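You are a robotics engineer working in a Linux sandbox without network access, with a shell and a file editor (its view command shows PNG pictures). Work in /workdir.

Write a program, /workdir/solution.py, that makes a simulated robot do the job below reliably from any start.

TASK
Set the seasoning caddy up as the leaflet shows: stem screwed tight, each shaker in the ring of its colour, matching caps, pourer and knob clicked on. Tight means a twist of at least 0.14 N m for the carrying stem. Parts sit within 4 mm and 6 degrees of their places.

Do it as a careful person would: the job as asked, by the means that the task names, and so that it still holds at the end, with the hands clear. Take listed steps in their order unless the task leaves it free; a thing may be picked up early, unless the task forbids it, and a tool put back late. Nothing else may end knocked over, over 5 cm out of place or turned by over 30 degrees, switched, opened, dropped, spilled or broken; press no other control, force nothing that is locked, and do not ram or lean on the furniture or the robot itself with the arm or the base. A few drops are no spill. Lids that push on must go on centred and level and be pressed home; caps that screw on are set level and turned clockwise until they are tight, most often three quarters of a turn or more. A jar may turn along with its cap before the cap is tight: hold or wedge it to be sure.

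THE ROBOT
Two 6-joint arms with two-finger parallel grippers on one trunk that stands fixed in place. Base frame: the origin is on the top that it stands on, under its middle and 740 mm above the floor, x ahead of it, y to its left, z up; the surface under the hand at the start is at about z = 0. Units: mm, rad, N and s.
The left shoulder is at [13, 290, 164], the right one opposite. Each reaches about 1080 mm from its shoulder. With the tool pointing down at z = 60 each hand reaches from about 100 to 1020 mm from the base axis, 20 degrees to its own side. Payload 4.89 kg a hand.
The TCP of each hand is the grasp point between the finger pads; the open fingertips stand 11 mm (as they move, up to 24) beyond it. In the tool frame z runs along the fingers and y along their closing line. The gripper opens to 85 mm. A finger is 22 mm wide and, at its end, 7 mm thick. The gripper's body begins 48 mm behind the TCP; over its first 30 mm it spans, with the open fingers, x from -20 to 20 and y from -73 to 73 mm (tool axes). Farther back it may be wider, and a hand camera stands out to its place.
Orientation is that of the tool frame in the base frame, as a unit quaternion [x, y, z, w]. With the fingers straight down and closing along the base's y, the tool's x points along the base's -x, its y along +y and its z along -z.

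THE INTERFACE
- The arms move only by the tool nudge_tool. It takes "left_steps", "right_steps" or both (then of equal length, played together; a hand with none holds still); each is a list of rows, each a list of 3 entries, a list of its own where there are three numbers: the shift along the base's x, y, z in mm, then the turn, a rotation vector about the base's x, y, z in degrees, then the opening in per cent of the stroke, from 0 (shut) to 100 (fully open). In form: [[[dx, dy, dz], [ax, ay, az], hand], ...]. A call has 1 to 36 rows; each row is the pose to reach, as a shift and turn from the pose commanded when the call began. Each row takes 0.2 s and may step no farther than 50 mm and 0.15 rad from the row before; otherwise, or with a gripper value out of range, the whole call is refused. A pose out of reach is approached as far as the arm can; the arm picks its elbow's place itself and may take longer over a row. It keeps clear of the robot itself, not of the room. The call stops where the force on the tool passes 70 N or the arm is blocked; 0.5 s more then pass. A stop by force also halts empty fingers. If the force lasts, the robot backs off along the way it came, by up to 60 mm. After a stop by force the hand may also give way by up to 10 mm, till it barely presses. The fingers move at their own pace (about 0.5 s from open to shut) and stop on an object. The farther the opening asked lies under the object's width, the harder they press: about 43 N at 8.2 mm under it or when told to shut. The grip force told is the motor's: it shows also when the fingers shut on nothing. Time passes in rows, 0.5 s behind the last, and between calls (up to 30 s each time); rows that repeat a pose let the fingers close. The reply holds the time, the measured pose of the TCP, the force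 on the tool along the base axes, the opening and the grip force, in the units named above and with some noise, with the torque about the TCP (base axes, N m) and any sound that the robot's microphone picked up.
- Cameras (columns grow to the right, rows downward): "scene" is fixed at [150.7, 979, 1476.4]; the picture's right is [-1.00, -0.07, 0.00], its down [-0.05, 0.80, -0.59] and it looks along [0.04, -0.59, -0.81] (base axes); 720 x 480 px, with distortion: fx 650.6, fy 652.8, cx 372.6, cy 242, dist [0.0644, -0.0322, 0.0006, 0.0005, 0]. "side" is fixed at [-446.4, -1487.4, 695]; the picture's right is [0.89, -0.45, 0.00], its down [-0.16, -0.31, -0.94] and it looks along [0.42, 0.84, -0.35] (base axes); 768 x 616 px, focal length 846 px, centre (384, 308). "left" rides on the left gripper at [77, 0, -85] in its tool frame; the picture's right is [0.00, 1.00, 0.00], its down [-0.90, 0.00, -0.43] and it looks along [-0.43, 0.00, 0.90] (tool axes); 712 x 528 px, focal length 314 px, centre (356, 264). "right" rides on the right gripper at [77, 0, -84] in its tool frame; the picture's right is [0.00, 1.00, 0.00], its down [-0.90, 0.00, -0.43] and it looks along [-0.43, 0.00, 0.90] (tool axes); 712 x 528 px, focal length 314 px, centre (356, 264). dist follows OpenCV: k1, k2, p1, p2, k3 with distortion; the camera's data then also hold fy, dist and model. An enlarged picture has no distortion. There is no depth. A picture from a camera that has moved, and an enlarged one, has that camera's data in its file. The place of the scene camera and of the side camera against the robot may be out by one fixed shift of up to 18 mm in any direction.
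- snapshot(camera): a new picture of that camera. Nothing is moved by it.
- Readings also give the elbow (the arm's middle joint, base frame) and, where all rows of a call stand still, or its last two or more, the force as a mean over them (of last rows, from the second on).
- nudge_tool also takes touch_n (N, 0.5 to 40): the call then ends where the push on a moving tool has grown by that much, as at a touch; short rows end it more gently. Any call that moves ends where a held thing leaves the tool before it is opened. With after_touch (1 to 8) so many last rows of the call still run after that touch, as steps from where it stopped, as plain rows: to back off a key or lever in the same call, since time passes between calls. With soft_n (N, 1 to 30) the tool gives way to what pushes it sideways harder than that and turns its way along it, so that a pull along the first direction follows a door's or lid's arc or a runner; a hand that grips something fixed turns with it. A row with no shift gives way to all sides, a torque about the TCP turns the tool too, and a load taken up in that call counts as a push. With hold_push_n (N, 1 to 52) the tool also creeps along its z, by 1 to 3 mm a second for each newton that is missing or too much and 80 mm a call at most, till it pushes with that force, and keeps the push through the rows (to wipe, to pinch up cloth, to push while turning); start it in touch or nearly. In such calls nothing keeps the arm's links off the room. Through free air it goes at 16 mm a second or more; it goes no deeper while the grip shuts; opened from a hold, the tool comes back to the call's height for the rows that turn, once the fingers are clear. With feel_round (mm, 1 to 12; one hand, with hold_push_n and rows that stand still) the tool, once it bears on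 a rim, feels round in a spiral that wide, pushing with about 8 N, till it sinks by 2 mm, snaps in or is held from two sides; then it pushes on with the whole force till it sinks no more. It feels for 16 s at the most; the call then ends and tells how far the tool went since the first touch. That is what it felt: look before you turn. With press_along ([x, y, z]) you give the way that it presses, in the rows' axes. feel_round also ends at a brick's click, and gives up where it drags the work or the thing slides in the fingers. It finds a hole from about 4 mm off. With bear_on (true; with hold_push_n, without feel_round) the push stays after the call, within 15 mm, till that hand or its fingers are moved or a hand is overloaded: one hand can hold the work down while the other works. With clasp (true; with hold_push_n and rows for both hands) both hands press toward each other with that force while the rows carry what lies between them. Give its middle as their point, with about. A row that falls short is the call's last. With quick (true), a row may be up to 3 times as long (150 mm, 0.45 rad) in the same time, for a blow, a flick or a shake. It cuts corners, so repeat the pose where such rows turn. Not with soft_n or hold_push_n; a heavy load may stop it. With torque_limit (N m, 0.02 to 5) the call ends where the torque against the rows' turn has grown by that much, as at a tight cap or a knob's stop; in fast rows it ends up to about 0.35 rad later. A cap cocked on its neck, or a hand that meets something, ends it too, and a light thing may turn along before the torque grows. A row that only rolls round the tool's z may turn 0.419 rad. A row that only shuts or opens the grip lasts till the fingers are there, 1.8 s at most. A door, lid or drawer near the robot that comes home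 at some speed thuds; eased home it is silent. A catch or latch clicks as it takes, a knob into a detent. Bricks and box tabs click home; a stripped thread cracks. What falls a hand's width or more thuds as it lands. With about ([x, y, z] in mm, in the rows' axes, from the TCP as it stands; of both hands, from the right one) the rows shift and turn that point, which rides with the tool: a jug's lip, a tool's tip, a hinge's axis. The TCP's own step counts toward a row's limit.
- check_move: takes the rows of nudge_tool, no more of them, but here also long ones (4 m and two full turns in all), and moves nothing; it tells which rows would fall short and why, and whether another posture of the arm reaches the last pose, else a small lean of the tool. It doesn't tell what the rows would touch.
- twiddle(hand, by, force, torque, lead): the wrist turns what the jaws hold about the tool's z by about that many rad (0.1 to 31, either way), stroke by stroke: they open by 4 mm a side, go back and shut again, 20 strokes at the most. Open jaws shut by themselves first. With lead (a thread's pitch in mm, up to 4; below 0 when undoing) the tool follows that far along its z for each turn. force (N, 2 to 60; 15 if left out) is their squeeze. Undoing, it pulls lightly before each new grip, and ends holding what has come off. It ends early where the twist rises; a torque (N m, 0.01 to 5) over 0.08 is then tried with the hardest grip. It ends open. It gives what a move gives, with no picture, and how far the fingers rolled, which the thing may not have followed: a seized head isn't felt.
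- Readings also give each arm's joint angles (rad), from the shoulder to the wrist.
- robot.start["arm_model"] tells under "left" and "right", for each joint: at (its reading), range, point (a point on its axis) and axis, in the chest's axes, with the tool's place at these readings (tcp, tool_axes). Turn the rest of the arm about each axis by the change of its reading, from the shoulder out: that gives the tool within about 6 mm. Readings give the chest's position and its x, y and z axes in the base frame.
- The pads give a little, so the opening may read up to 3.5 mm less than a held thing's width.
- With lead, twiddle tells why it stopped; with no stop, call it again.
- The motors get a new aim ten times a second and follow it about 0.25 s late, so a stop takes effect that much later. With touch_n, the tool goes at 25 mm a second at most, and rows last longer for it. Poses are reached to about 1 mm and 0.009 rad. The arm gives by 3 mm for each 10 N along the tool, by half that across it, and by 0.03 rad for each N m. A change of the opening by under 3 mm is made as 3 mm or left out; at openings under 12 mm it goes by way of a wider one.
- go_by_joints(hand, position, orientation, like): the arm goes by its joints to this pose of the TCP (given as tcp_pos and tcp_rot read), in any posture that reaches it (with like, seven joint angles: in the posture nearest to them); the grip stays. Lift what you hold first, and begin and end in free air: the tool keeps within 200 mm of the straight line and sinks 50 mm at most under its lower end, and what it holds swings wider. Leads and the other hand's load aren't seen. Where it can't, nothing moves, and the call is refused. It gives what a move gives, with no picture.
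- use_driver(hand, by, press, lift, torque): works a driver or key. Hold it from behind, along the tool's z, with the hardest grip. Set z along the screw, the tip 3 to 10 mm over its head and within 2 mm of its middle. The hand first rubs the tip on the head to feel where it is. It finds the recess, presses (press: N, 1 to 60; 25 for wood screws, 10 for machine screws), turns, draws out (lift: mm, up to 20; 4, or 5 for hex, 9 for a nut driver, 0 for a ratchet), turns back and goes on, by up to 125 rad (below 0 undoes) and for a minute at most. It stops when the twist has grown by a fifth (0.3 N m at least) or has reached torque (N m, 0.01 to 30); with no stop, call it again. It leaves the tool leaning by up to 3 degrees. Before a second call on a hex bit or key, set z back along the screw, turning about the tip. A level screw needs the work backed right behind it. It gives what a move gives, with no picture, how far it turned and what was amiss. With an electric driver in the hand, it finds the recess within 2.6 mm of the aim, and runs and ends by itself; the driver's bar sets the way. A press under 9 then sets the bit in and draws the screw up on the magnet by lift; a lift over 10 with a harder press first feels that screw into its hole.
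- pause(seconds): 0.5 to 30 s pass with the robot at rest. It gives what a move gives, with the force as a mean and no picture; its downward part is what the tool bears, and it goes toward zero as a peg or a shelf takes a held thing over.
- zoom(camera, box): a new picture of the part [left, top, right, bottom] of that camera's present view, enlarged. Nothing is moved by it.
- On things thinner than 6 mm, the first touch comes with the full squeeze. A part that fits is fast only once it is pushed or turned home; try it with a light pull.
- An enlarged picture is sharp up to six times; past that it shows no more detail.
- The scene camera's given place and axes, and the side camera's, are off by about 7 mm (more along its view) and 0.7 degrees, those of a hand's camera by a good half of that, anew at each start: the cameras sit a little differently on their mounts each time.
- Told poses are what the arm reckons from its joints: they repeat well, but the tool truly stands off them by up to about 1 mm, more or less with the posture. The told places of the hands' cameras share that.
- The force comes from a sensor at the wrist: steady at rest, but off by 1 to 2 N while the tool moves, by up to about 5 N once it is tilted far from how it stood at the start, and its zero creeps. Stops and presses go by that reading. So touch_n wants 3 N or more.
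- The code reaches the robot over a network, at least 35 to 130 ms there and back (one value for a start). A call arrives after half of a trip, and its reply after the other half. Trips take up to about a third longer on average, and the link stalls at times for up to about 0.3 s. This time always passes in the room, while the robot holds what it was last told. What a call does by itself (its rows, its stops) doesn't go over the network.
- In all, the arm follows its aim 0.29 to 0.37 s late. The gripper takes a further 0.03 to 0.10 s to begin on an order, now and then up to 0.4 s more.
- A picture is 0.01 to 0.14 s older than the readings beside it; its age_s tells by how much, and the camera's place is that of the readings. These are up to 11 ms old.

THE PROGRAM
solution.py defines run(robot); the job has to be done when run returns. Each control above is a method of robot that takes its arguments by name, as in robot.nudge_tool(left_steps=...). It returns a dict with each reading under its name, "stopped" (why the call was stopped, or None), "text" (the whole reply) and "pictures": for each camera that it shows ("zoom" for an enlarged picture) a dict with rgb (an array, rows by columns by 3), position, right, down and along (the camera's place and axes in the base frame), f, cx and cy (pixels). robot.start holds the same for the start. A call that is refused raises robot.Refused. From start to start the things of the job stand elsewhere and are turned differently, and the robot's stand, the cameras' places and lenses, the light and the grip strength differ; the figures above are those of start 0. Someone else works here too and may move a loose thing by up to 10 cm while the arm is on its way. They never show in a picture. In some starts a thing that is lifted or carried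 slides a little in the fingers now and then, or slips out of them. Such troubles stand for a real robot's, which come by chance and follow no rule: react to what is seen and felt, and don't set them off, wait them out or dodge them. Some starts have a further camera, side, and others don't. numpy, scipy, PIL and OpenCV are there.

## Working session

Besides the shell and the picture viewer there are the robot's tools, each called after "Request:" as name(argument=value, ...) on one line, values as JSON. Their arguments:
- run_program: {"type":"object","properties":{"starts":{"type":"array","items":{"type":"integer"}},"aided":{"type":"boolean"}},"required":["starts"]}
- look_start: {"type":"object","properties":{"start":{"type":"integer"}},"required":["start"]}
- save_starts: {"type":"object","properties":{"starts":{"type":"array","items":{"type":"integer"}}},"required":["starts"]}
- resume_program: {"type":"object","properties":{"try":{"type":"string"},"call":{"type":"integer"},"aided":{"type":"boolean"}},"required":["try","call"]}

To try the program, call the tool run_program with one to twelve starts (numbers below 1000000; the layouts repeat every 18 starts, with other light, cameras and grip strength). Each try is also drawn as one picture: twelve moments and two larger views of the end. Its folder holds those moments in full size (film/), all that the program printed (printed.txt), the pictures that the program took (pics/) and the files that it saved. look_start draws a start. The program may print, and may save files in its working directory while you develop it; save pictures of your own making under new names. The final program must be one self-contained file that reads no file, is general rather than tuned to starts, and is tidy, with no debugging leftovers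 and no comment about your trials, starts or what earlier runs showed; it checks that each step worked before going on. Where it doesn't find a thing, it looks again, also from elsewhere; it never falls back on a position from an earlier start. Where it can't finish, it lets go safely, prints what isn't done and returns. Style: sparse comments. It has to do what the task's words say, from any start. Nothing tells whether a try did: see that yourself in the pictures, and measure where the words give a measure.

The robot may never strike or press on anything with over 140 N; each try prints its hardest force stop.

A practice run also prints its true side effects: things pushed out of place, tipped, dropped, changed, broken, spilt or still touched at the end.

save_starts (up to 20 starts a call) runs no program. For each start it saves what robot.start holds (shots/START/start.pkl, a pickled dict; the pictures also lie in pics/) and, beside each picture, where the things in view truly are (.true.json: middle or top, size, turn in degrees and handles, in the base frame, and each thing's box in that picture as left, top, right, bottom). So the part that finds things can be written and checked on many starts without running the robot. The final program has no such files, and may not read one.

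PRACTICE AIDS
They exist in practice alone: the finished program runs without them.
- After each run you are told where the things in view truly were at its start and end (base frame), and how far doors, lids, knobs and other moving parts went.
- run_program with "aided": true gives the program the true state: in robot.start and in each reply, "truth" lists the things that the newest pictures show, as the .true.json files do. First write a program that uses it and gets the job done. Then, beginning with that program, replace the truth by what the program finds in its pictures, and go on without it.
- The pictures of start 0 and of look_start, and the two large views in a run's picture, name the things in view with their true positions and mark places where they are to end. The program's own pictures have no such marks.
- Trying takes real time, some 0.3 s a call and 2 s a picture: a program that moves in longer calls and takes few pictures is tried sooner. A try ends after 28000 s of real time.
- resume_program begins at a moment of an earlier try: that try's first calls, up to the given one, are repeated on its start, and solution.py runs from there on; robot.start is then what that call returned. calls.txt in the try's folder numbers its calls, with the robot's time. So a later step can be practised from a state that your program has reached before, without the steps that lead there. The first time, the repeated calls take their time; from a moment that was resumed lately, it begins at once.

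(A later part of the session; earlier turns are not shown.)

```bash
cd /workdir; cat src/e_rig.py src/f_parts.py src/g_scene.py; cat tmp/env.py tmp/s8.py tmp/truth.py
```

```text
# ---------------------------------------------------------------- moving and looking

WALL_X, UNSEEN_TOP, CLOTH_TOP = 725.0, 135.0, 30.0
PARKS = [(pan, lift) for lift in (-0.25, -0.6) for pan in (-0.35, -0.9, 0.15, -1.5, -2.1, -2.6, 0.7)]


class Rig:
    """Both arms, with what they hold and what stands round them."""

    def __init__(self, robot):
        self.robot, self.reading = robot, robot.start
        self.arms = {hand: Arm(robot.start, hand) for hand in HANDS}
        self.lenses = {hand: Lens(robot.start["pictures"][hand], self.tool(hand)) for hand in HANDS}
        self.asked = dict.fromkeys(HANDS, STROKE)
        self.load = dict.fromkeys(HANDS, NO_BALLS)
        self.room, self.floor = cKDTree([[1e4, 0, 0]]), UNSEEN_TOP
        self.snaps = 0
        self.rng = np.random.default_rng(0)

    def tool(self, hand):
        return Pose(np.array(self.reading[hand + "_tcp_pos"], float),
                    Rotation.from_quat(self.reading[hand + "_tcp_rot"]).as_matrix())

    def joints(self, hand):
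        return np.delete(self.reading[hand + "_joint angles"], 2)

    def width(self, hand):
        return self.reading[hand + "_width"]

    def hand_balls(self, hand):
        return np.vstack([gripper_balls(self.width(hand)), self.load[hand]])

    def body(self, hand, q=None, held=None):
        arm = self.arms[hand]
        q = self.joints(hand) if q is None else q
        held = self.hand_balls(hand) if held is None else held
        return np.vstack([arm.column, *arm.links(q), moved(arm.pose(q), held)])

    def room_gap(self, some, floor):
        free = self.room.query(some[:, :3], distance_upper_bound=some[:, 3].max() + 30)[0]
        return (np.minimum(free, np.minimum(some[:, 2] - floor, WALL_X - some[:, 0])) - some[:, 3]).min()

    def clearance(self, hand, q, held, other, floor=0.0):
        """The least room round an arm at joints q; `held` rides on its tool, `other` is the other arm."""
        if q is None:
            return -np.inf
        arm = self.arms[hand]
        upper, fore, wrist = arm.links(q)
        end = moved(arm.pose(q), held)
        links = np.vstack([upper, fore, wrist])
        robot = min(gap(np.vstack([end, links]), np.vstack([other, MAST])), gap(end, fore),
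                    gap(np.vstack([end, wrist]), np.vstack([arm.column, upper])), gap(fore, arm.column))
        return min(self.room_gap(end, floor), self.room_gap(links, 0) - 5, robot - 15)

    def room_at(self, hand, pose, held):
        """The clearance at a tool pose once the other arm is out of the way."""
        return self.clearance(hand, self.arms[hand].joints(pose), held, self.arms[OTHER[hand]].column)

    def route(self, hand, start, goal, held, other, tries=0):
        """Joint angles along a clear way from start to goal, or None."""
        arm = self.arms[hand]
        ends = [self.clearance(hand, q, held, other, self.floor) for q in (start, goal)]
        points = [arm.pose(q).p for q in (start, goal)]

        def leg(a, b):
            return np.linspace(a, b, int(np.abs((b - a) * [9, 9, 7, 4, 4, 2]).max() * 3) + 2)

        def clear(a, b):
            for q in self.rng.permutation(leg(a, b)):
                here = arm.pose(q).p
                need = min([20.0] + [c - 1 + 0.1 * np.linalg.norm(here - p) for c, p in zip(ends, points)])
                if self.clearance(hand, q, held, other, self.floor) < need:
                    return False
            return True

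        def exits(q):
            pose = arm.pose(q)
            away = unit((pose.p - arm.origin) * [1, 1, 0])
            shifts = [60 * Z, 130 * Z, 80 * Z + 90 * away, 80 * Z - 90 * X, 240 * Z, 240 * Z + 120 * away]
            found = (arm.joints(pose.shifted(shift)) for shift in shifts)
            return [q] + [v for v in found if v is not None and abs(v[5] - q[5]) < 1 and clear(q, v)]

        if clear(start, goal):
            return leg(start, goal)
        pairs = sorted(itertools.product(enumerate(exits(start)), enumerate(exits(goal))),
                       key=lambda pair: pair[0][0] + pair[1][0])
        ways = [[a, b] for (_, a), (_, b) in pairs]
        for a, b in ways[:] * (tries // len(ways)):
            via = (a + b) / 2 + self.rng.normal([0, -0.2, -0.2, 0, 0, 0], [0.4, 0.3, 0.3, 0.5, 0.3, 0.6])
            ways.append([a, np.clip(via, *arm.limits.T), b])
        for way in ways:
            if all(clear(a, b) for a, b in zip(way, way[1:])):
                stops = [start, *way, goal]
                return np.vstack([leg(a, b) for a, b in zip(stops, stops[1:])])
        return None

    def parks(self, hand):
        """Postures in which an idle arm can wait, the present one first."""
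        now = self.joints(hand)
        spots = [np.array([pan, lift, 1.5 - lift, 1.5, np.pi / 2, now[5]]) for pan, lift in PARKS]
        return [now] + sorted(spots, key=lambda q: np.abs(q - now)[:2].sum())

    def call(self, control, **arguments):
        self.reading = getattr(self.robot, control)(**arguments)
        self.snaps += any(sound in str(self.reading.get("heard")) for sound in ("snap", "click"))
        return self.reading

    def send(self, hand, poses, **options):
        origin = self.tool(hand)
        grip = float(np.clip(100 * self.asked[hand] / STROKE, 0, 100))
        rows = [[(pose.p - origin.p).tolist(), np.degrees(turn_vector(pose.R @ origin.R.T)).tolist(), grip]
                for pose in poses]
        reply = self.call("nudge_tool", **{hand + "_steps": rows}, **options)
        if len(self.load[hand]) and (self.width(hand) < self.asked[hand] + 3 or "left the tool" in str(reply["stopped"])):
            self.load[hand] = NO_BALLS
            raise Trouble("it slipped out of the fingers")
        return reply

    def follow(self, hand, path, pace=45.0, **options):
        """Moves through a list of close poses, at about `pace` mm a row."""
        steps = [max(np.linalg.norm(b.p - a.p) / pace, np.linalg.norm(turn_vector(b.R @ a.R.T)) / 0.135)
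                 for a, b in zip(path, path[1:])]
        marks = np.r_[0, np.cumsum(steps)]
        rows = []
        for mark in np.linspace(0, marks[-1], int(marks[-1]) + 2)[1:]:
            i = min(np.searchsorted(marks, mark, "right") - 1, len(steps) - 1)
            rows.append(between(path[i], path[i + 1], (mark - marks[i]) / max(steps[i], 1e-9)))
        while rows:
            origin = self.tool(hand)
            far = [np.linalg.norm(turn_vector(pose.R @ origin.R.T)) > 2.9 for pose in rows[:34]]
            count = far.index(True) if any(far) else len(far)
            reply = self.send(hand, rows[:count] + [rows[count - 1]], **options)
            rows = rows[count:]
            if reply["stopped"] or np.linalg.norm(self.tool(hand).p - (rows[0] if rows else path[-1]).p) > 60:
                break
        return reply

    def line(self, hand, goal, **options):
        return self.follow(hand, [self.tool(hand), goal], **options)

    def move(self, hand, goal, **options):
        self.arrive(hand, goal, self.line(hand, goal, **options))

    def arrive(self, hand, goal, reply):
        if reply["stopped"] or np.linalg.norm(self.tool(hand).p - goal.p) > 5:
            raise Trouble(f"the {hand} arm did not arrive: {reply['stopped']}")

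    def drive(self, hand, way):
        path = [self.tool(hand)] + [self.arms[hand].pose(q) for q in way[1:]]
        self.arrive(hand, path[-1], self.follow(hand, path, pace=28.0 if len(self.load[hand]) else 45.0))

    def travel(self, hand, goal, then=(), alone=False):
        """Goes round obstacles to a pose. The other arm first makes room, also for the poses in `then`."""
        idle, held = OTHER[hand], self.hand_balls(hand)
        stops = [self.arms[hand].joints(pose) for pose in (goal, *then)]
        if stops[0] is None:
            raise Trouble("out of reach")
        stops = [q for q in stops if q is not None]
        column = self.arms[idle].column
        needs = [min(self.clearance(hand, q, held, column), 20) for q in stops]
        options = []
        for rank, park in enumerate(self.parks(idle)[:1 if alone else None]):
            other = self.body(idle, park)
            loss = max(need - self.clearance(hand, q, held, other) for q, need in zip(stops, needs))
            options.append((max(loss, 0) + 0.1 * rank, rank, park, other))
        options = [o for o in sorted(options, key=lambda o: o[0]) if o[0] < 20 or alone]
        for tries, (_, rank, park, other) in itertools.product((0, 150), options[:5]):
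            aside = self.route(idle, self.joints(idle), park, self.hand_balls(idle), self.body(hand),
                               tries) if rank else []
            way = None if aside is None else self.route(hand, self.joints(hand), stops[0], held, other, tries)
            if way is not None:
                if rank:
                    self.drive(idle, aside)
                self.drive(hand, way)
                return
        raise Trouble("no clear way")

    def settle(self, hand, goal):
        for _ in range(3):
            here = self.tool(hand)
            if np.linalg.norm(here.p - goal.p) < 0.35 and np.linalg.norm(turn_vector(here.R @ goal.R.T)) < 0.004:
                return
            self.move(hand, goal)

    def grip(self, hand, opening):
        self.asked[hand] = max(opening, 0)
        self.send(hand, [self.tool(hand)] * 2)

    def zoom(self, hand, box, depth, with_load=False):
        picture = self.robot.zoom(camera=hand, box=[int(round(v)) for v in box])["pictures"]["zoom"]
        blind = [self.body(h, held=gripper_balls(self.width(h)) if with_load else None) for h in HANDS]
        return View(picture, self.lenses[hand], np.vstack(blind + [MAST]), depth)

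    def look(self, hand, point, size):
        """An enlarged picture of a region `size` mm across, in which held things count as seen."""
        tool, lens = self.tool(hand), self.lenses[hand]
        return self.zoom(hand, lens.box(tool, point, size), (tool @ lens.mount).inv().apply(point)[2], True)


# ---------------------------------------------------------------- the things of the job

Hold = namedtuple("Hold", "pose width")
TOP, SIDE, BOTTOM = 0, 90, 180
ROUND = tuple(range(0, 360, 15))


def holds(point, width, reach, pitch, spins=ROUND):
    """Tool poses in a part's frame that pinch `point`, the fingertips' corners passing it by `reach`."""
    point = point * Z if np.isscalar(point) else np.array(point, float)
    leans = (0, 15, -15, 30, -30, 45, -45) if pitch == SIDE else (0, 15, -15, 30, -30)
    found = []
    for spin, lean, roll in itertools.product(spins, leans, (0, np.pi) if pitch == SIDE else (0,)):
        R = turn(Z * spin * DEG) @ turn(Y * (pitch + lean) * DEG) @ DOWN @ turn(Z * roll)
        bite = (reach - 11 * abs(np.sin(lean * DEG))) / np.cos(lean * DEG)
        if bite > 1:
            found.append(Hold(Pose(point + (bite - tip(width)) * R[:, 2], R), width))
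    return found


class Thing:
    """Something on the table. `tilts` are the ways in which it may rest, in degrees, the likeliest first."""

    def __init__(self, name, shape, tilts=(0,), sites=None, yaws=(-180, 180)):
        self.name, self.shape, self.tilts, self.sites, self.yaws = name, shape, tilts, sites, yaws
        self.pose, self.lost, self.seated, self.hand = None, True, False, None
        self.doubts = []

    @property
    def middle(self):
        return self.pose.apply(self.shape.middle)


class Part(Thing):
    """A thing that goes onto `base` at `seat` (in the block's frame), first meeting it `entry` mm higher."""

    def __init__(self, name, shape, tilts, base, seat, entry, fastening, grips):
        super().__init__(name, shape, tilts)
        self.base, self.seat, self.entry, self.fastening, self.holds = base, at(seat), entry, fastening, grips
        self.in_hand, self.done, self.tries = None, False, 0
        self.skin = cKDTree(np.vstack([solid.skin(2.0)[:, :3] for solid in shape.solids]))


def caddy_parts(block):
    """The parts in the order of the leaflet."""
    usual = (0, 90, 180, 70, 110, 20)
    stem = Part("stem", STEM, (0, 88), block, (*STUD, 32), 12, "screw",
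                holds(100, 24.6, 10, TOP) + holds(50, 16, 7.5, SIDE) + holds(35, 16, 7.5, SIDE))
    knob = Part("knob", KNOB, usual, stem, (*STUD, 144), 12, "click",
                holds(23.5, 38, 10, TOP) + holds(23.5, 38, 14, SIDE) + holds(0, 24, 8, SIDE) + holds(6, 24, 6, BOTTOM))
    grips = holds(50, 44, 9, TOP) + holds(18, 44, 16, SIDE) + holds(47, 44, 16, SIDE) + holds(10, 44, 12, BOTTOM)
    shakers = [Part(f"{colour} shaker", shaker_shape(colour), usual, block, (*ring, FLOOR), 18, None, grips)
               for colour, ring in RINGS.items()]
    grips = holds(9.5, 44, 6.5, TOP) + holds(7, 44, 12, SIDE) + holds(6.5, 44, 6.5, BOTTOM)
    caps = [Part(f"{colour} cap", cap_shape(colour), (0, 20, 180, 160, 90), shaker, (*ring, 74), 12, "click", grips)
            for (colour, ring), shaker in zip(RINGS.items(), shakers)]
    cruet = Part("cruet", CRUET, usual, block, (*CRUET_WELL, FLOOR), 18, None,
                 holds(101, 24, 9, TOP) + holds(28, 50, 18, SIDE) + holds(58, 50, 18, SIDE) + holds(12, 50, 14, BOTTOM))
    pourer = Part("pourer", POURER, (90, 75, 105, 0), cruet, (*CRUET_WELL, 106), 16, "click",
                  holds(23.5, 21, 6, TOP) + holds(2.5, 12.6, 8, SIDE) + holds(0, 12.6, 8, SIDE)
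                  + holds(28.5, 21, 8, SIDE))
    across = (0, 180)
    grips = holds(26, 32, 6.5, TOP) + holds(8, 32, 8, BOTTOM)
    for x in (35, 50, 65):
        grips += holds((x, 0, 28), 12, 7.5, TOP, across) + holds((x, 0, 24), 12, 6, BOTTOM, across)
    for side, roll in itertools.product((1, -1), (0, np.pi)):
        R = turn(X * side * np.pi / 2) @ turn(Z * roll)
        grips.append(Hold(Pose(16 * Z + (12 - tip(32)) * R[:, 2], R), 32))
    scoop = Part("scoop", SCOOP, (0, 180, 90, -90), block, (*CUP_WELL, FLOOR), 18, None, grips)
    return [stem, knob, *shakers, *caps, cruet, pourer, scoop]


# ---------------------------------------------------------------- keeping track of the table

SURE, LIKELY = 0.5, 0.33
STATIONS = [(380, 260, 0), (330, 170, 90), (260, 150, 175), (400, 400, -90)]
FAR_STATIONS = [(470, 480, -150), (300, 560, -60), (220, 60, 20), (500, 330, 130), (400, 60, -120)]
TILES = (0, 30, 356, 294), (356, 30, 712, 294)


def pointing_down(point, yaw):
    return at(point, yaw) @ Pose(0 * Z, DOWN)


class Scene:
    """Where the things are, as far as the pictures have told."""

    def __init__(self, rig):
        self.rig = rig
        self.leaflet = Thing("leaflet", LEAFLET, (60,), grid((620, 620), (-160, 160), step=160), (-115, -65))
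        self.block = Thing("block", BLOCK)
        self.boards = [Thing("board", shape, (0,), grid((330, 330), sorted((200 * side, 440 * side)), step=120),
                             (-135, -45)) for shape, side in ((BOARD, 1), (PEG_BOARD, -1))]
        self.parts = caddy_parts(self.block)

    def known(self, things, but=()):
        for part in self.parts:
            if part.hand:
                part.pose = self.rig.tool(part.hand) @ part.in_hand
            elif part.seated:
                part.pose = self.block.pose @ part.seat
        return [thing for thing in things if thing.pose is not None and thing not in but]

    def ground(self, places):
        heights = np.zeros(len(places))
        for thing in self.known([self.block, *self.boards]):
            slab = thing.shape.solids[0]
            heights[slab.contains(thing.pose.inv().apply(np.c_[places, np.full(len(places), 4)]))] = slab.high[2]
        return heights

    def screens(self, *but):
        return np.vstack([NO_BALLS] + [moved(thing.pose, thing.shape.balls)
                                       for thing in self.known([self.leaflet, *self.parts], but) if not thing.lost])

    def map_room(self, *but):
        """Gives the arms their obstacles."""
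        things = self.known([self.leaflet, self.block, *self.boards, *self.parts], but)
        self.rig.room = cKDTree(np.vstack([[1e4, 0, 0]] + [thing.pose.apply(thing.shape.skin[:, :3])
                                                           for thing in things if not thing.hand]))

    def match(self, thing, views):
        return Match(thing.shape, views, self.screens(thing), DECK + 0.5 if thing.seated else -np.inf)

    def check(self, thing, views):
        """Follows a thing that the views show well, or marks it as lost."""
        match = self.match(thing, views)
        shown = [len(points) / len(thing.shape.outline(thing.pose.inv().apply(view.pose.p)))
                 for view, points, _ in match.outlines(thing.pose)]
        if max(shown, default=0) < (0.75 if isinstance(thing, Part) else 0.25):
            return
        slack = RESTING if isinstance(thing, Part) else FLAT
        pose = match.refine(thing.pose, slack=slack)
        quality = match.quality(pose)
        if quality < SURE:
            trials = match.around(thing.pose, (12, 12, 0), np.outer(range(-20, 21, 5), Z * DEG))
            quality, pose = max((quality, pose), match.best(trials, slack, keep=3), key=lambda fit: fit[0])
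        thing.lost = quality < LIKELY
        if not thing.lost:
            thing.pose = pose

    def search(self, thing, views, least=LIKELY):
        match, best = self.match(thing, views), (least, None)
        batches = [slice(5), slice(5, 14)] if thing.sites is None else [thing.sites]
        rounds = [*itertools.product(batches, thing.tilts[:2]), *itertools.product(batches, thing.tilts[2:])]
        for sites, tilt in rounds:
            trials = match.resting(tilt * DEG, self.ground if isinstance(thing, Part) else bare_table, sites,
                                   np.radians(thing.yaws))
            quality, pose = match.best(trials, FREE if isinstance(thing, Part) else FLAT)
            for place in thing.doubts if pose else ():
                quality *= 1 - 0.15 * (np.linalg.norm(pose.apply(thing.shape.middle) - place) < 15)
            best = max(best, (quality, pose), key=lambda fit: fit[0])
            if best[0] > (SURE if isinstance(thing, Part) else least):
                break
        if best[1]:
            thing.pose, thing.lost = best[1], False
        return best[0]

    def loose(self):
        """The parts that lie about, those first that are easiest to tell."""
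        return sorted((part for part in self.parts if not part.seated and not part.hand),
                      key=lambda part: (part.shape.paint[0][0] == "metal" or part.shape is POURER,
                                        part.shape.size < 60, part.shape.paint[0][0] == "black"))

    def refresh(self, views, least=LIKELY):
        """Checks the block and the loose parts and searches for the lost ones. Tells whether all are known."""
        things = [self.block, *self.loose()]
        for thing in things:
            if not thing.lost:
                self.check(thing, views)
        for thing in things:
            if thing.lost:
                for view in views:
                    view.hide(self.screens(*self.parts) if thing is self.block else self.screens())
                self.search(thing, views, least)
        self.map_room()
        return not any(thing.lost for thing in things)

    def scan(self, hand, station, offset=0 * Z):
        x, y, yaw = station
        side = 1 if hand == "left" else -1
        try:
            self.rig.travel(hand, pointing_down(offset + (x, side * y, 400), -side * yaw * DEG))
        except Trouble:
            return []
        return [self.rig.zoom(hand, tile, 520) for tile in TILES]

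    def vantages(self, hand, point, height, count):
        """Clear tool poses over a point that look at it from well different sides."""
        held, found = self.rig.hand_balls(hand), []
        now = np.arctan2(*-self.rig.tool(hand).R[1::-1, 0])
        for yaw in now + np.radians([0, 170, -170, 90, -90, 130, -130, 45, -45]):
            pose = pointing_down([*point[:2], height], yaw) @ at((-20, 0, 0))
            if all(pose.R[:, 0] @ other.R[:, 0] < 0.3 for other in found) and self.rig.room_at(hand, pose, held) > 20:
                found.append(pose)
        return found[:count]

    def tune(self, hand, views):
        """Calibrates a hand's camera on the block, from high views and from close ones."""
        rig, lens = self.rig, self.rig.lenses[hand]
        views = [view for view in views if view.lens is lens
                 and view.sees(self.block.pose.apply(BLOCK.marks[:, :3])).mean() > 0.5]
        close = []
        for pose in self.vantages(hand, self.block.middle, 200, 3):
            rig.travel(hand, pose)
            close.append(rig.look(hand, self.block.middle, 260))
        pose, agreeing = calibrate(lens, close + views, self.block.pose)
        if sum(view in agreeing for view in close) < 2:
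            lens.error = at()
            raise Trouble("the views of the block disagree")
        self.block.pose = pose

    def explore(self, offset):
        rig = self.rig
        views = [view for hand in HANDS for station in STATIONS for view in self.scan(hand, station, offset)]
        for lens in rig.lenses.values():
            colours = np.vstack([view.image[::8, ::8].reshape(-1, 3) + 1.0 for view in views if view.lens is lens])
            lens.gain = 1 / np.median(colours / colours.mean(1, keepdims=True), 0).astype(np.float32)
        self.search(self.leaflet, views, 0.25)
        for view in views:
            view.hide(self.screens())
        self.block.lost = True
        self.search(self.block, views, 0.07)
        if self.block.lost:
            raise Trouble("the block is not in sight")
        self.map_room()
        for hand in HANDS[::-1]:
            self.tune(hand, views)
        for thing in (self.leaflet, *self.boards):
            self.search(thing, views, 0.25)
        self.refresh(views)
        rig.floor = CLOTH_TOP

    def seek(self, thing):
        """Looks from one station after another, the nearest first, until nothing is missing."""
        last = self.block.middle if thing.pose is None else thing.middle
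        stations = [(hand, station) for hand in HANDS for station in STATIONS + FAR_STATIONS]
        stations.sort(key=lambda s: np.hypot(s[1][0] - last[0], s[1][1] * (1 if s[0] == "left" else -1) - last[1])
                      + 150 * (s[1] in FAR_STATIONS))
        self.rig.floor, views = UNSEEN_TOP, []
        offset = self.rig.rng.uniform(-25, 25, 3)
        for count, (hand, station) in enumerate(stations, 1):
            views += self.scan(hand, station, offset)
            if count in (2, 4, 8, 13, len(stations)):
                self.refresh(views, LIKELY if count > 2 else SURE)
                if not thing.lost:
                    break
        self.rig.floor = CLOTH_TOP
        if thing.lost:
            raise Trouble(f"the {thing.name} is not in sight")


import pickle,sys,glob,time,os
os.environ.setdefault('OMP_NUM_THREADS','1'); os.environ.setdefault('OPENBLAS_NUM_THREADS','1')
sys.path.insert(0,'/workdir/tmp')
for _f in sorted(glob.glob('/workdir/src/*.py')): exec(compile(open(_f).read(),_f,'exec'))
from truth import truth
from PIL import Image
np.set_printoptions(precision=2,suppress=True,linewidth=170)
def survey(s):
    D=pickle.load(open(glob.glob(f'/workdir/runs/0[01][06]_start{s}/shots.pkl')[0],'rb'))
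    class R: start=D['start']
    rig=Rig(R)
    views=[View(v['picture'],rig.lenses[v['hand']],v['blind'],520) for v in D['views']]
    for v,d in zip(views,D['views']): v.hand=d['hand']
    return rig,views
def draw(view,shape,pose,im=None,col=(255,0,255),k=1):
    im=view.image.copy() if im is None else im
    rows=shape.outline(pose.inv().apply(view.pose.p)); P=pose.apply(rows[:,:3]); P=P[view.sees(P)]
    for u in view.pixels(P): cv2.circle(im,(int((u[0]+.5)*k*4-2),int((u[1]+.5)*k*4-2)),3,col,-1,cv2.LINE_AA,2)
    return im
def crop(view,shape,pose,n=260):
    c=pose.apply(shape.middle); u=view.pixels(c); d=np.linalg.norm(c-view.pose.p); half=shape.size*.8*view.f/d; k=n/2/half
    M=np.array([[k,0,n/2-k*u[0]],[0,k,n/2-k*u[1]]]); im=cv2.warpAffine(view.image,M,(n,n),flags=cv2.INTER_CUBIC)
    rows=shape.outline(pose.inv().apply(view.pose.p)); P=pose.apply(rows[:,:3]); P=P[view.sees(P)]
    for q in (view.pixels(P)-u)*k+n/2: cv2.circle(im,(int(q[0]*4),int(q[1]*4)),3,(255,0,255),-1,cv2.LINE_AA,2)
    return im
def label(im,t):
    cv2.putText(im,t,(3,13),0,.45,(0,0,0),3); cv2.putText(im,t,(3,13),0,.45,(255,255,0),1); return im
def sheet(ims,cols,out='/workdir/tmp/a.png',w=None):
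    ims=list(ims)
    while len(ims)%cols: ims.append(ims[0]*0)
    im=Image.fromarray(np.vstack([np.hstack(ims[i:i+cols]) for i in range(0,len(ims),cols)]))
    if w: im=im.resize((w,int(im.height*w/im.width)),Image.LANCZOS)
    im.save(out)
exec(open('/workdir/tmp/env.py').read())
NAMES={'stem':'carrying stem','knob':'wooden knob','red shaker':'paprika shaker','black shaker':'pepper shaker','yellow shaker':'garlic shaker','blue shaker':'salt shaker','cruet':'oil cruet','pourer':'oil pourer','scoop':'measuring scoop'}
for s in map(int,sys.argv[1:]):
    rig,V=survey(s); T=truth(s%18); C=pickle.load(open(f'/workdir/tmp/cal_{s}.pkl','rb')); t0=time.time()
    for h in HANDS: rig.lenses[h].error=Pose(*C['lens'][h][0]); rig.lenses[h].gain=C['lens'][h][1]
    sc=Scene(rig); sc.block.pose=Pose(*C['block']); sc.block.lost=False
    Q={}; orig=sc.search
    def search(th,views,least=LIKELY):
        t=time.time(); q=orig(th,views,least); Q[th]=(q,time.time()-t); return q
    sc.search=search
    for th in (sc.leaflet,*sc.boards): sc.search(th,V,.25)
    sc.refresh(V)
    o=f'{s} {time.time()-t0:.0f}s '+' '.join('%.2f'%Q[b][0] for b in (sc.leaflet,*sc.boards))+' | '
    for p in sc.parts:
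        t=T[NAMES.get(p.name,p.name)]; q,dt=Q[p]
        if p.lost: o+=f'!!{p.name} LOST '; continue
        e=np.linalg.norm(p.middle-t['centre']); te=abs(np.degrees(angle(p.pose.axis,Z))-t['tilt'])
        o+=(f'!!{p.name}({q:.2f} e{e:.0f} t{te:.0f}) ' if e>6 or te>10 else f'{q:.2f}'[1:]+(f'({p.name} {dt:.0f}s) ' if dt>4 else ' '))
    print(o,flush=True)
    pickle.dump({th.name+str(i):tuple(th.pose) for i,th in enumerate([sc.leaflet,sc.block,*sc.boards,*sc.parts]) if th.pose is not None},open(f'/workdir/tmp/found_{s}.pkl','wb'))
import json,glob
def truth(s):
    T={}
    for f in sorted(glob.glob(f'/workdir/shots/{s}/pics/*.true.json')):
        for t in json.load(open(f))['things']:
            T[t['name']]=t
    return T
if __name__=='__main__':
  TT=[truth(s) for s in range(18)]
  names=sorted({n for T in TT for n in T})
  for n in names:
    print('==',n)
    out=[]
    for s,T in enumerate(TT):
        if n in T:
            t=T[n]
            if 'yaw' in t: out.append(f"{s}:{','.join(str(int(x)) for x in t['centre'])} y{int(t['yaw'])}"+(f" t{t['tilt']}" if t['tilt'] else ''))
            else: out.append(f"{s}:{t}")
    print(' | '.join(out))
```

View /workdir/start0/pics/000_scene.png

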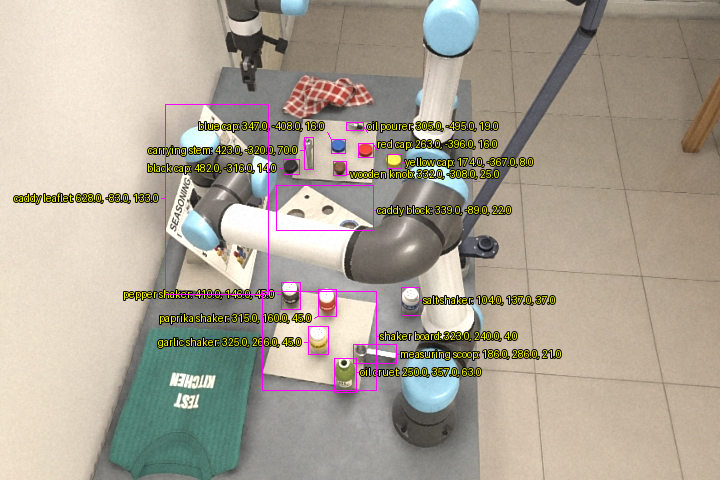

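View /workdir/start0/pics/000_side.png

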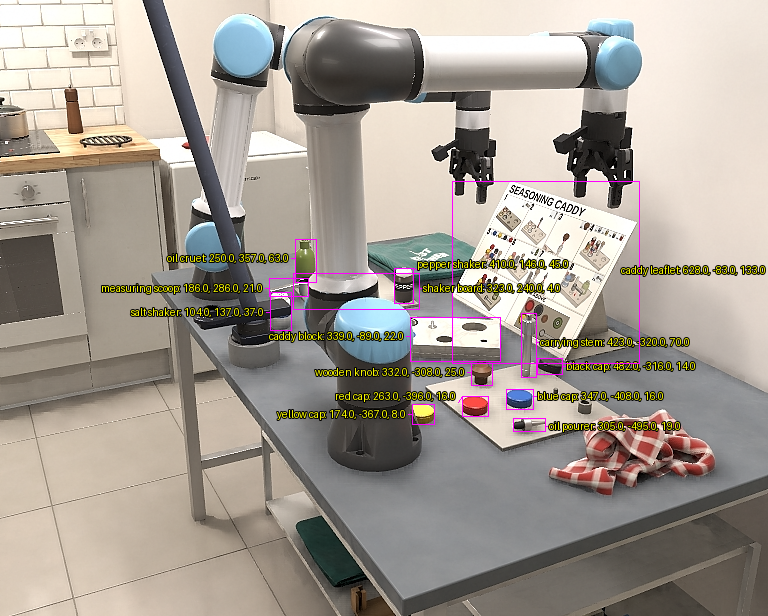

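```bash
cd /workdir; python3 tmp/truth.py; cat runs/009_start0/printed.txt | head -50; ls runs; cat tmp/dev0.py; ls tmp | grep -v bad_ | grep -v pkl
```

```text
== black cap
0:482,-316,14 y-138 t16 | 1:110,-259,8 y-163 | 2:450,-290,16 y121 | 3:266,-185,16 y-4 | 4:65,-199,8 y40 | 5:130,-255,8 y76 | 6:198,-265,8 y100 | 7:121,-250,8 y23 | 8:272,-256,16 y-90 | 9:491,-237,12 y-156 t12 | 10:85,-242,8 y45 | 11:430,-106,8 y110 | 12:448,-441,16 y-68 | 13:250,-242,16 y-41 | 14:541,-302,8 y177 | 15:413,-214,8 y67 | 16:143,-266,8 y-70 | 17:250,-263,16 y-176
== blue cap
0:347,-408,16 y76 | 1:340,-382,16 y94 | 2:352,-267,16 y-18 | 3:364,-271,16 y22 | 4:367,-302,16 y1 | 5:320,-306,16 y-65 | 6:367,-271,16 y29 | 7:266,-344,16 y-3 | 8:358,-284,16 y103 | 9:371,-308,16 y78 | 10:333,-370,16 y-90 | 11:283,-320,16 y-90 | 12:366,-391,16 y8 | 13:303,-354,16 y-144 | 14:358,-340,16 y116 | 15:366,-359,16 y-94 | 16:395,-381,16 y-11 | 17:316,-270,16 y-87
== caddy block
0:339,-89,22 y-33 | 1:282,-93,22 y-98 | 2:278,6,22 y-148 | 3:326,73,22 y-91 | 4:266,11,22 y-77 | 5:266,-24,22 y-89 | 6:299,-27,22 y-13 | 7:241,-50,22 y-89 | 8:280,13,22 y-42 | 9:262,-7,22 y-39 | 10:280,-71,22 y174 | 11:240,-24,22 y-79 | 12:297,-92,22 y-98 | 13:312,-12,22 y-91 | 14:278,-14,22 y19 | 15:269,-81,22 y-96 | 16:302,-67,22 y-89 | 17:318,5,22 y-92
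== caddy leaflet
0:628,-83,133 y-89 | 1:647,-45,133 y-88 | 2:611,-16,133 y-95 | 3:633,30,133 y-89 | 4:638,25,133 y-88 | 5:591,-64,133 y-87 | 6:641,-18,133 y-88 | 7:590,-83,133 y-94 | 8:632,64,133 y-90 | 9:646,2,133 y-86 | 10:653,-44,133 y-87 | 11:589,8,133 y-95 | 12:621,-53,133 y-84 | 13:609,-73,133 y-89 | 14:636,-1,133 y-97 | 15:624,-39,133 y-93 | 16:619,-121,133 y-90 | 17:636,53,133 y-96
== cap board
1:353,-400,13 y-90 | 3:374,-245,13 y-89 | 5:316,-327,13 y-86 | 6:382,-287,13 y-86 | 10:353,-400,13 y-90 | 13:312,-349,13 y-90 | 16:353,-400,13 y-90
== carrying stem
0:423,-320,70 y-90 | 1:423,-320,70 y-90 | 2:423,-220,70 y-90 | 3:443,-164,70 y-89 | 4:423,-220,70 y-90 | 5:380,-242,70 y-86 | 6:446,-202,70 y-86 | 7:373,-270,70 y-90 | 8:423,-220,70 y-90 | 9:423,-220,70 y-90 | 10:423,-320,70 y-90 | 11:373,-270,70 y-90 | 12:423,-320,70 y-90 | 13:382,-269,70 y-90 | 14:423,-270,70 y-90 | 15:423,-320,70 y-90 | 16:423,-320,70 y-90 | 17:404,-215,70 y-87
== garlic shaker
0:325,266,45 y120 | 1:293,224,45 y-6 | 2:326,317,45 y-97 | 3:328,394,45 y-93 | 4:318,325,45 y-90 | 5:261,283,45 y-86 | 6:284,330,45 y-85 | 7:224,300,45 y30 | 8:318,325,45 y-90 | 9:318,316,45 y-96 | 10:318,225,45 y-90 | 11:268,275,45 y-90 | 12:331,217,45 y-88 | 13:278,284,45 y-29 | 14:333,282,45 y-87 | 15:355,244,45 y-148 | 16:318,235,45 y-85 | 17:324,329,45 y-88
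== measuring scoop
0:186,286,21 y177 t7 | 1:227,367,20 y-52 t5 | 2:361,429,24 y-16 | 3:204,426,20 y-32 t5 | 4:391,509,16 y14 | 5:373,357,24 y90 | 6:187,360,24 y102 | 7:319,452,16 y-10 | 8:183,355,21 y-142 t8 | 9:364,416,21 y94 t7 | 10:348,443,16 y24 | 11:172,366,21 y93 t7 | 12:252,411,16 y-25 | 13:424,271,24 y-107 | 14:301,395,20 y-92 t5 | 15:351,346,20 y-43 t5 | 16:341,434,16 y-24 | 17:212,361,24 y-81
== oil cruet
0:250,357,63 y169 | 1:423,172,63 y32 | 2:522,233,24 y87 t91 | 3:355,509,63 y180 | 4:439,248,63 y154 | 5:423,39,55 y-28 | 6:390,351,63 y-73 | 7:353,280,63 y-90 | 8:485,280,55 y-69 | 9:589,285,55 y89 | 10:431,288,63 y92 | 11:390,86,55 y7 | 12:125,269,23 y-94 t92 | 13:458,48,55 y-103 | 14:533,111,24 y-176 t91 | 15:509,158,42 y56 t68 | 16:400,176,63 y-108 | 17:402,270,63 y45
== oil pourer
0:305,-495,19 y93 t90 | 1:249,-311,19 y-55 t90 | 2:198,-225,11 y-102 t90 | 3:518,-239,11 y-14 t90 | 4:288,-392,18 y56 t90 | 5:443,-170,10 y50 t90 | 6:463,-334,19 y35 t90 | 7:423,-200,11 y161 t90 | 8:496,-250,10 y0 t90 | 9:479,-110,11 y-9 t90 | 10:379,-313,19 y51 t90 | 11:243,-229,19 y15 t90 | 12:442,-192,11 y-116 t90 | 13:433,-287,19 y154 t90 | 14:303,-418,19 y56 t90 | 15:298,-343,19 y-30 t90 | 16:176,-505,10 y29 t90 | 17:296,-403,19 y51 t90
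== paprika shaker
0:315,160,45 y-96 | 1:316,139,45 y-89 | 2:321,237,45 y-97 | 3:329,314,45 y-93 | 4:348,238,45 y-71 | 5:47,188,37 y171 | 6:295,250,45 y-85 | 7:227,186,45 y59 | 8:353,247,45 y-7 | 9:314,236,45 y-96 | 10:293,147,45 y-169 | 11:229,197,45 y-135 | 12:338,137,45 y-88 | 13:323,195,45 y-90 | 14:143,192,37 y-39 | 15:318,139,45 y-88 | 16:330,156,45 y-85 | 17:331,249,45 y-88
== pepper shaker
0:410,146,45 y-123 | 1:333,395,37 y-72 | 2:431,329,45 y108 | 3:470,262,37 y-2 | 4:250,512,22 y1 t90 | 5:85,305,22 y92 t90 | 6:453,143,37 y-101 | 7:456,188,22 y-95 t89 | 8:378,521,37 y-152 | 9:481,90,37 y115 | 10:131,297,22 y-89 t90 | 11:288,443,37 y138 | 12:331,335,45 y-92 | 13:368,471,37 y-174 | 14:421,393,45 y-166 | 15:441,38,37 y149 | 16:220,299,45 y108 | 17:418,420,45 y-29
== red cap
0:263,-396,16 y-54 | 1:274,-441,16 y8 | 2:204,-289,8 y145 | 3:245,-255,14 y-69 t16 | 4:224,-316,14 y-116 t16 | 5:219,-405,16 y-8 | 6:299,-314,16 y-86 | 7:187,-336,16 y8 | 8:204,-314,8 y26 | 9:234,-316,16 y-171 | 10:235,-462,16 y-86 | 11:189,-381,16 y154 | 12:204,-418,8 y-6 | 13:208,-332,16 y76 | 14:229,-378,15 y48 t20 | 15:243,-454,16 y26 | 16:191,-403,8 y-35 | 17:286,-346,16 y171
== salt shaker
0:104,137,37 y-82 | 1:133,142,22 y92 t90 | 2:242,252,45 y-97 | 3:132,308,22 y90 t90 | 4:217,265,45 y47 | 5:191,203,45 y-86 | 6:180,240,45 y0 | 7:81,185,37 y22 | 8:141,238,22 y-84 t90 | 9:204,250,45 y43 | 10:69,138,37 y-119 | 11:86,211,22 y99 t89 | 12:152,91,22 y96 t90 | 13:243,200,45 y-90 | 14:323,209,45 y128 | 15:239,153,45 y79 | 16:213,155,45 y-9 | 17:250,239,45 y-50
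== shaker board
0:323,240,4 y-96 | 11:273,275,4 y-90 | 14:338,283,4 y-87 | 15:315,219,4 y-88
== teal t-shirt
2:{'name': 'teal t-shirt', 'centre': [613.0, 508.0, 11.0], 'corners': [[471.0, 670.0, 10.0], [475.0, 351.0, 26.0], [750.0, 349.0, 7.0], [754.0, 672.0, 12.0]], 'top_z': 33.0, 'own_corners': [[567.0, 665.0, 9.0], [659.0, 665.0, 10.0], [713.0, 563.0, 10.0], [512.0, 563.0, 10.0]], 'lies_open': 0.28, 'neck': [613.0, 691.0, 2.0], 'box': [240, 164, 419, 245]} | 4:{'name': 'teal t-shirt', 'centre': [613.0, 508.0, 11.0], 'corners': [[471.0, 670.0, 10.0], [475.0, 351.0, 26.0], [750.0, 349.0, 7.0], [754.0, 672.0, 12.0]], 'top_z': 33.0, 'own_corners': [[567.0, 665.0, 9.0], [659.0, 665.0, 10.0], [713.0, 563.0, 10.0], [512.0, 563.0, 10.0]], 'lies_open': 0.28, 'neck': [613.0, 691.0, 2.0], 'box': [0, 442, 298, 616]} | 7:{'name': 'teal t-shirt', 'centre': [563.0, 458.0, 11.0], 'corners': [[421.0, 620.0, 10.0], [425.0, 301.0, 26.0], [700.0, 299.0, 7.0], [704.0, 622.0, 12.0]], 'top_z': 33.0, 'own_corners': [[517.0, 615.0, 9.0], [609.0, 615.0, 10.0], [663.0, 513.0, 10.0], [462.0, 513.0, 10.0]], 'lies_open': 0.28, 'neck': [563.0, 641.0, 2.0], 'box': [204, 241, 369, 308]} | 8:{'name': 'teal t-shirt', 'centre': [613.0, 508.0, 11.0], 'corners': [[471.0, 670.0, 10.0], [475.0, 351.0, 26.0], [750.0, 349.0, 7.0], [754.0, 672.0, 12.0]], 'top_z': 33.0, 'own_corners': [[567.0, 665.0, 9.0], [659.0, 665.0, 10.0], [713.0, 563.0, 10.0], [512.0, 563.0, 10.0]], 'lies_open': 0.28, 'neck': [613.0, 691.0, 2.0], 'box': [88, 76, 280, 210]} | 9:{'name': 'teal t-shirt', 'centre': [613.0, 508.0, 11.0], 'corners': [[471.0, 670.0, 10.0], [475.0, 351.0, 26.0], [750.0, 349.0, 7.0], [754.0, 672.0, 12.0]], 'top_z': 33.0, 'own_corners': [[567.0, 665.0, 9.0], [659.0, 665.0, 10.0], [713.0, 563.0, 10.0], [512.0, 563.0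, 10.0]], 'lies_open': 0.28, 'neck': [613.0, 691.0, 2.0], 'box': [225, 202, 385, 272]} | 12:{'name': 'teal t-shirt', 'centre': [613.0, 408.0, 11.0], 'corners': [[471.0, 570.0, 10.0], [475.0, 251.0, 26.0], [750.0, 249.0, 7.0], [754.0, 572.0, 12.0]], 'top_z': 33.0, 'own_corners': [[567.0, 565.0, 9.0], [659.0, 565.0, 10.0], [713.0, 463.0, 10.0], [512.0, 463.0, 10.0]], 'lies_open': 0.28, 'neck': [613.0, 591.0, 2.0], 'box': [0, 437, 228, 616]} | 17:{'name': 'teal t-shirt', 'centre': [613.0, 508.0, 11.0], 'corners': [[471.0, 670.0, 10.0], [475.0, 351.0, 26.0], [750.0, 349.0, 7.0], [754.0, 672.0, 12.0]], 'top_z': 33.0, 'own_corners': [[567.0, 665.0, 9.0], [659.0, 665.0, 10.0], [713.0, 563.0, 10.0], [512.0, 563.0, 10.0]], 'lies_open': 0.28, 'neck': [613.0, 691.0, 2.0], 'box': [180, 113, 362, 255]}
== wooden knob
0:332,-308,25 y-25 | 1:429,-180,17 y-19 | 2:528,-316,17 y37 | 3:165,-106,17 y89 | 4:352,-202,25 y-117 | 5:414,-298,25 y-95 | 6:134,-180,17 y-136 | 7:436,-305,17 y-129 | 8:529,-407,17 y-90 | 9:177,-228,17 y112 | 10:548,-337,17 y-46 | 11:58,-241,17 y-170 | 12:251,-487,25 y125 | 13:459,-116,17 y-167 | 14:575,-377,17 y-131 | 15:544,-409,17 y-2 | 16:553,-415,17 y87 | 17:312,-190,25 y-104
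== yellow cap
0:174,-367,8 y173 | 1:551,-352,8 y148 | 2:315,-361,16 y-15 | 3:201,-379,8 y-32 | 4:473,-105,8 y-165 | 5:234,-277,16 y-17 | 6:291,-387,16 y-104 | 7:505,-436,8 y-33 | 8:136,-208,8 y122 | 9:634,-319,8 y46 | 10:359,-473,16 y-178 | 11:549,-337,8 y74 | 12:96,-255,8 y29 | 13:441,-410,14 y-28 t15 | 14:270,-266,16 y-105 | 15:225,-334,14 y48 t16 | 16:376,-486,16 y79 | 17:469,-384,14 y92 t18
002_start0
003_start0
003_start12
003_start4
003_start8
004_start17
004_start5
005_start3
006_start18
006_start19
006_start20
006_start21
006_start22
006_start23
006_start24
006_start25
006_start26
007_start0
008_start0
009_start0
010_start27
010_start28
010_start29
010_start30
010_start31
010_start32
010_start33
010_start34
010_start35
import pickle,sys
exec(''.join(open('/workdir/src/'+f).read() for f in ('a_head.py','b_view.py','d_arm.py','e_rig.py')))
LOG=open('log.txt','w',buffering=1)
def say(*a): print(*a,file=LOG)
def rep(tag,r,h):
    say(f"[{r['time']:.1f}] {tag}: pos {r[h+'_tcp_pos']} F {r[h+'_force']} M {r[h+'_moment']} w {r[h+'_width']} gf {r[h+'_gripper_force']} stop {str(r['stopped'])[:90]}")
    extra={k:v for k,v in r.items() if not k.startswith(('time','left','right','chest','text','stopped','pictures'))}
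    if extra: say('     ',extra)
def down(p,yaw=0): return at(p,yaw)@Pose(0*Z,DOWN)
def resumed(robot,s):
    now=robot.start; say(list(now))
    robot.start=pickle.load(open(f'/workdir/shots/{s}/start.pkl','rb')); rig=Rig(robot); rig.reading=now
    return rig
__pycache__
a.png
b.png
c1.py
chk_arm.py
dev0.py
env.py
grip.py
m0.py
mblock.py
mont.py
mprof.py
o1
o2
ortho.py
s1.py
s2.py
s3.py
s4.py
s5.py
s6.py
s7.py
s8.py
sc0.png
sc1.png
sc2.png
t1.py
t2.py
t3.py
tri.py
truth.py
```

```bash
cd /workdir; ls runs/009_start0 runs/009_start0/*/ | head -40; cat runs/009_start0/log.txt | cut -c1-260; cat tmp/t3.py
```

```text
runs/009_start0:
calls.txt
film
film.png
log.txt
pics
printed.txt
solution.py

runs/009_start0/film/:
00_138s.png
01_147s.png
02_165s.png
03_173s.png
04_184s.png
05_207s.png
06_219s.png
07_245s.png
08_260s.png
09_277s.png
10_325s.png
11_329s.png

runs/009_start0/pics/:
064_zoom.json
064_zoom.png
068_zoom.json
068_zoom.png
072_zoom.json
072_zoom.png
080_zoom.json
080_zoom.png
083_zoom.json
083_zoom.png
086_zoom.json
086_zoom.png
094_zoom.json
094_zoom.png
098_zoom.json
098_zoom.png
['stopped', 'text', 'time', 'left_tcp_pos', 'left_tcp_rot', 'left_force', 'left_moment', 'left_width', 'left_gripper_force', 'left_joint angles', 'left_elbow', 'right_tcp_pos', 'right_tcp_rot', 'right_force', 'right_moment', 'right_width', 'right_gripper_force
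[185.9] down: pos [299.6, 97.8, 63.6] F [0.4, 0.2, 0.8] M [-0.02, 0.06, 0.03] w 74.9 gf 0.0 stop None
[187.3] grip: pos [299.6, 97.9, 63.5] F [0.4, 0.0, 0.8] M [0.0, 0.05, 0.03] w 34.7 gf 0.0 stop None
[189.3] lift: pos [298.5, 98.0, 260.5] F [0.2, -0.3, -0.3] M [0.02, 0.03, 0.0] w 34.7 gf 0.0 stop None
[193.9] over: pos [265.3, 8.2, 100.1] F [0.4, -0.1, 0.4] M [0.02, 0.06, -0.01] w 34.7 gf 0.0 stop None
[198.1] touch: pos [266.0, 7.4, 70.9] F [0.1, 0.0, 0.8] M [-0.01, 0.02, 0.01] w 34.7 gf 0.1 stop None
[206.9] push 10: pos [265.0, 4.6, 47.8] F [-1.2, 0.9, 2.0] M [0.01, 0.02, 0.03] w 34.7 gf 0.1 stop stopped in row 8 (left hand): it sank and bears again, or is held from two sides; the comm
      {'the left tool went since the first touch': [-1.7, -2.5, -5.6]}
[208.4] open: pos [265.5, 4.1, 49.3] F [0.2, 0.1, 4.6] M [-0.03, 0.08, 0.02] w 58.4 gf 0.1 stop None
[215.1] down: pos [324.8, 265.9, 72.7] F [0.1, 0.2, 1.2] M [-0.03, 0.02, 0.02] w 73.9 gf 0.0 stop None
[217.2] grip: pos [324.6, 265.9, 73.0] F [-0.8, 0.2, 3.9] M [0.0, 0.02, 0.01] w 43.5 gf 42.4 stop None
[219.4] lift: pos [325.5, 265.5, 259.7] F [0.3, -0.1, -0.8] M [0.01, 0.09, -0.02] w 43.5 gf 42.1 stop None
[224.0] over: pos [227.2, -45.3, 99.4] F [0.5, 0.0, 0.3] M [-0.02, 0.08, 0.0] w 43.5 gf 41.8 stop None
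[226.0] touch: pos [226.9, -46.6, 93.8] F [-0.2, -0.6, 0.3] M [-0.15, 0.11, -0.01] w 43.5 gf 42.6 stop stopped in row 6 (left hand): the force on the tool changed by as much as was asked; the c
[229.8] push 10: pos [226.3, -48.2, 77.2] F [0.2, 0.9, 1.4] M [-0.02, 0.02, 0.02] w 43.5 gf 42.2 stop stopped in row 8 (left hand): it sank and bears again, or is held from two sides; the comm
      {'the left tool went since the first touch': [-0.4, -0.8, -15.4]}
[231.3] open: pos [226.3, -48.4, 77.2] F [0.2, 0.4, 1.1] M [-0.04, 0.03, 0.01] w 58.4 gf 0.1 stop None
[238.0] down: pos [249.5, 356.6, 133.0] F [0.1, 0.3, 1.2] M [-0.03, 0.01, 0.02] w 80.3 gf 0.1 stop None
[239.6] grip: pos [249.5, 356.6, 132.8] F [0.0, -0.1, 1.1] M [0.03, 0.0, 0.02] w 41.3 gf 0.0 stop None
[241.2] lift: pos [249.8, 357.3, 259.6] F [0.0, -0.1, 0.3] M [0.01, -0.02, -0.03] w 41.3 gf 0.0 stop None
[247.0] over: pos [438.0, -116.8, 111.4] F [0.1, -0.2, 1.0] M [0.05, 0.02, 0.01] w 41.3 gf 0.0 stop None
[250.0] touch: pos [436.9, -116.9, 95.5] F [0.4, 0.2, 1.3] M [-0.01, 0.08, 0.0] w 41.3 gf 0.1 stop stopped in row 11 (left hand): the force on the tool changed by as much as was asked; the 
[252.4] push 10: pos [436.7, -116.3, 94.8] F [-3.3, 1.4, 8.9] M [0.23, 0.34, 0.06] w 41.3 gf 0.1 stop None
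[254.3] open: pos [436.7, -116.2, 94.6] F [0.2, -0.1, 1.1] M [0.04, 0.04, 0.01] w 64.3 gf 0.0 stop None
[263.1] down: pos [262.7, -395.8, 100.5] F [-0.5, -0.4, 0.0] M [0.07, -0.08, 0.02] w 74.9 gf 0.1 stop None
[264.5] grip: pos [262.6, -395.9, 100.4] F [-0.3, -0.4, 0.1] M [0.07, -0.06, 0.01] w 34.7 gf 0.0 stop None
[266.3] lift: pos [262.5, -395.8, 260.1] F [-0.3, -0.1, -0.6] M [0.0, -0.06, -0.03] w 34.7 gf 0.1 stop None
[271.5] over: pos [264.1, 6.9, 115.2] F [-0.4, -0.8, -0.4] M [0.11, -0.06, -0.03] w 34.7 gf 0.0 stop None
[277.0] touch: pos [263.1, 7.4, 93.7] F [-0.8, -0.1, -0.1] M [0.0, -0.09, 0.0] w 34.7 gf 0.1 stop None
[279.4] push 10: pos [263.6, 7.8, 65.9] F [-0.3, -0.2, -0.1] M [0.05, -0.05, 0.0] w 34.7 gf 0.0 stop None
[281.8] push 16: pos [263.5, 8.1, 47.5] F [-2.3, -2.9, 15.4] M [-0.1, 0.06, 0.02] w 35.2 gf 0.3 stop None
[284.2] push 22: pos [263.6, 8.1, 47.4] F [-3.4, -3.9, 20.8] M [-0.17, 0.07, 0.01] w 35.5 gf 1.9 stop None
[286.6] open: pos [264.0, 8.0, 49.3] F [-0.7, -0.4, 3.8] M [-0.02, -0.04, -0.03] w 58.9 gf 0.0 stop None
[294.1] down: pos [346.6, -407.2, 33.3] F [-0.6, 0.0, 0.0] M [-0.01, -0.09, 0.0] w 74.4 gf 0.2 stop None
[296.4] grip: pos [346.6, -407.2, 33.4] F [-0.1, 0.4, -0.1] M [-0.06, -0.05, 0.0] w 44.0 gf 42.7 stop None
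[298.6] lift: pos [347.7, -408.1, 259.7] F [-0.1, 0.0, -0.4] M [-0.02, -0.03, -0.03] w 44.0 gf 43.0 stop None
[303.6] over: pos [226.4, -46.3, 114.7] F [-0.9, -0.5, -0.2] M [0.08, -0.13, 0.0] w 44.0 gf 42.3 stop None
[306.0] touch: pos [226.4, -46.6, 109.7] F [-0.8, -0.6, 0.2] M [0.06, -0.12, -0.01] w 44.0 gf 42.0 stop stopped in row 8 (right hand): the force on the tool changed by as much as was asked; the 
[324.6] push 20: pos [227.1, -50.9, 101.7] F [-1.0, -0.2, 8.5] M [0.08, 0.01, -0.01] w 44.0 gf 41.9 stop None
      {'the right tool went since the first touch': [0.4, -4.6, -0.5]}
[326.9] open: pos [227.3, -50.6, 102.7] F [0.2, 0.0, -0.7] M [0.01, 0.02, 0.0] w 57.9 gf 0.0 stop None
exec(open('/workdir/tmp/dev0.py').read())
def run(robot):
    rig=resumed(robot,0)
    B=at((339,-89,0),-33*DEG)
    def pick(h,p,w,yaw=0,op=None):
        rig.asked[h]=op or min(85,w+30)
        rig.travel(h,down(np.array(p)*[1,1,0]+[0,0,260],yaw)); 
        rep('down',rig.line(h,down(p,yaw)),h)
        rig.grip(h,w-9); rep('grip',rig.reading,h)
        rep('lift',rig.line(h,down(np.array(p)*[1,1,0]+[0,0,260],yaw)),h); rig.look(h,rig.tool(h).apply([0,0,20]),110)
    def press(h,s,z,yaw,F,feel=None,over=22,pace=2):
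        rig.travel(h,down(s+[0,0,260],yaw)); rep('over',rig.line(h,down(s+[0,0,z+over],yaw)),h); rig.look(h,rig.tool(h).apply([0,0,35]),110)
        rep('touch',rig.line(h,down(s+[0,0,z-5],yaw),touch_n=4,pace=pace),h)
        for f in F:
            rep(f'push {f}',rig.send(h,[rig.tool(h)]*8,hold_push_n=f,**({'feel_round':feel} if feel else {})),h)
        rig.look(h,rig.tool(h).apply([0,0,35]),110)
    def free(h,w):
        rig.grip(h,w+14); rep('open',rig.reading,h)
        rig.line(h,Pose(rig.tool(h).p*[1,1,0]+260*Z,rig.tool(h).R))
    h='left'
    pick(h,(299,98,42+22),44)
    press(h,B.apply((-116,40,0))+[2.5,0,0],12+64,57*DEG,(10,),feel=5,over=24); free(h,44)
    pick(h,(325,266,8+42+22),44)
    press(h,B.apply((-116,-28,0))+[0,3.5,0],12+64,57*DEG,(10,),feel=5,over=24); free(h,44)
    pick(h,(250,357,8+54+21),50)
    press(h,B.apply((98,30,0)),12+75,-33*DEG,(10,),over=24); free(h,50)
    rig.travel(h,down((350,350,300)))
    h='right'
    pick(h,(263,-396,8+3+22),44)
    press(h,B.apply((-116,40,0)),74+25,57*DEG,(10,16,22),over=16,pace=1); free(h,44)
    pick(h,(174,-367,3+22),44,yaw=0) if 0 else None
    pick(h,(347,-408,8+3+22),44)
    press(h,B.apply((-116,-28,0))+[0,3,0],74+25,57*DEG,(20,),feel=5,over=16,pace=1); free(h,44)
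```

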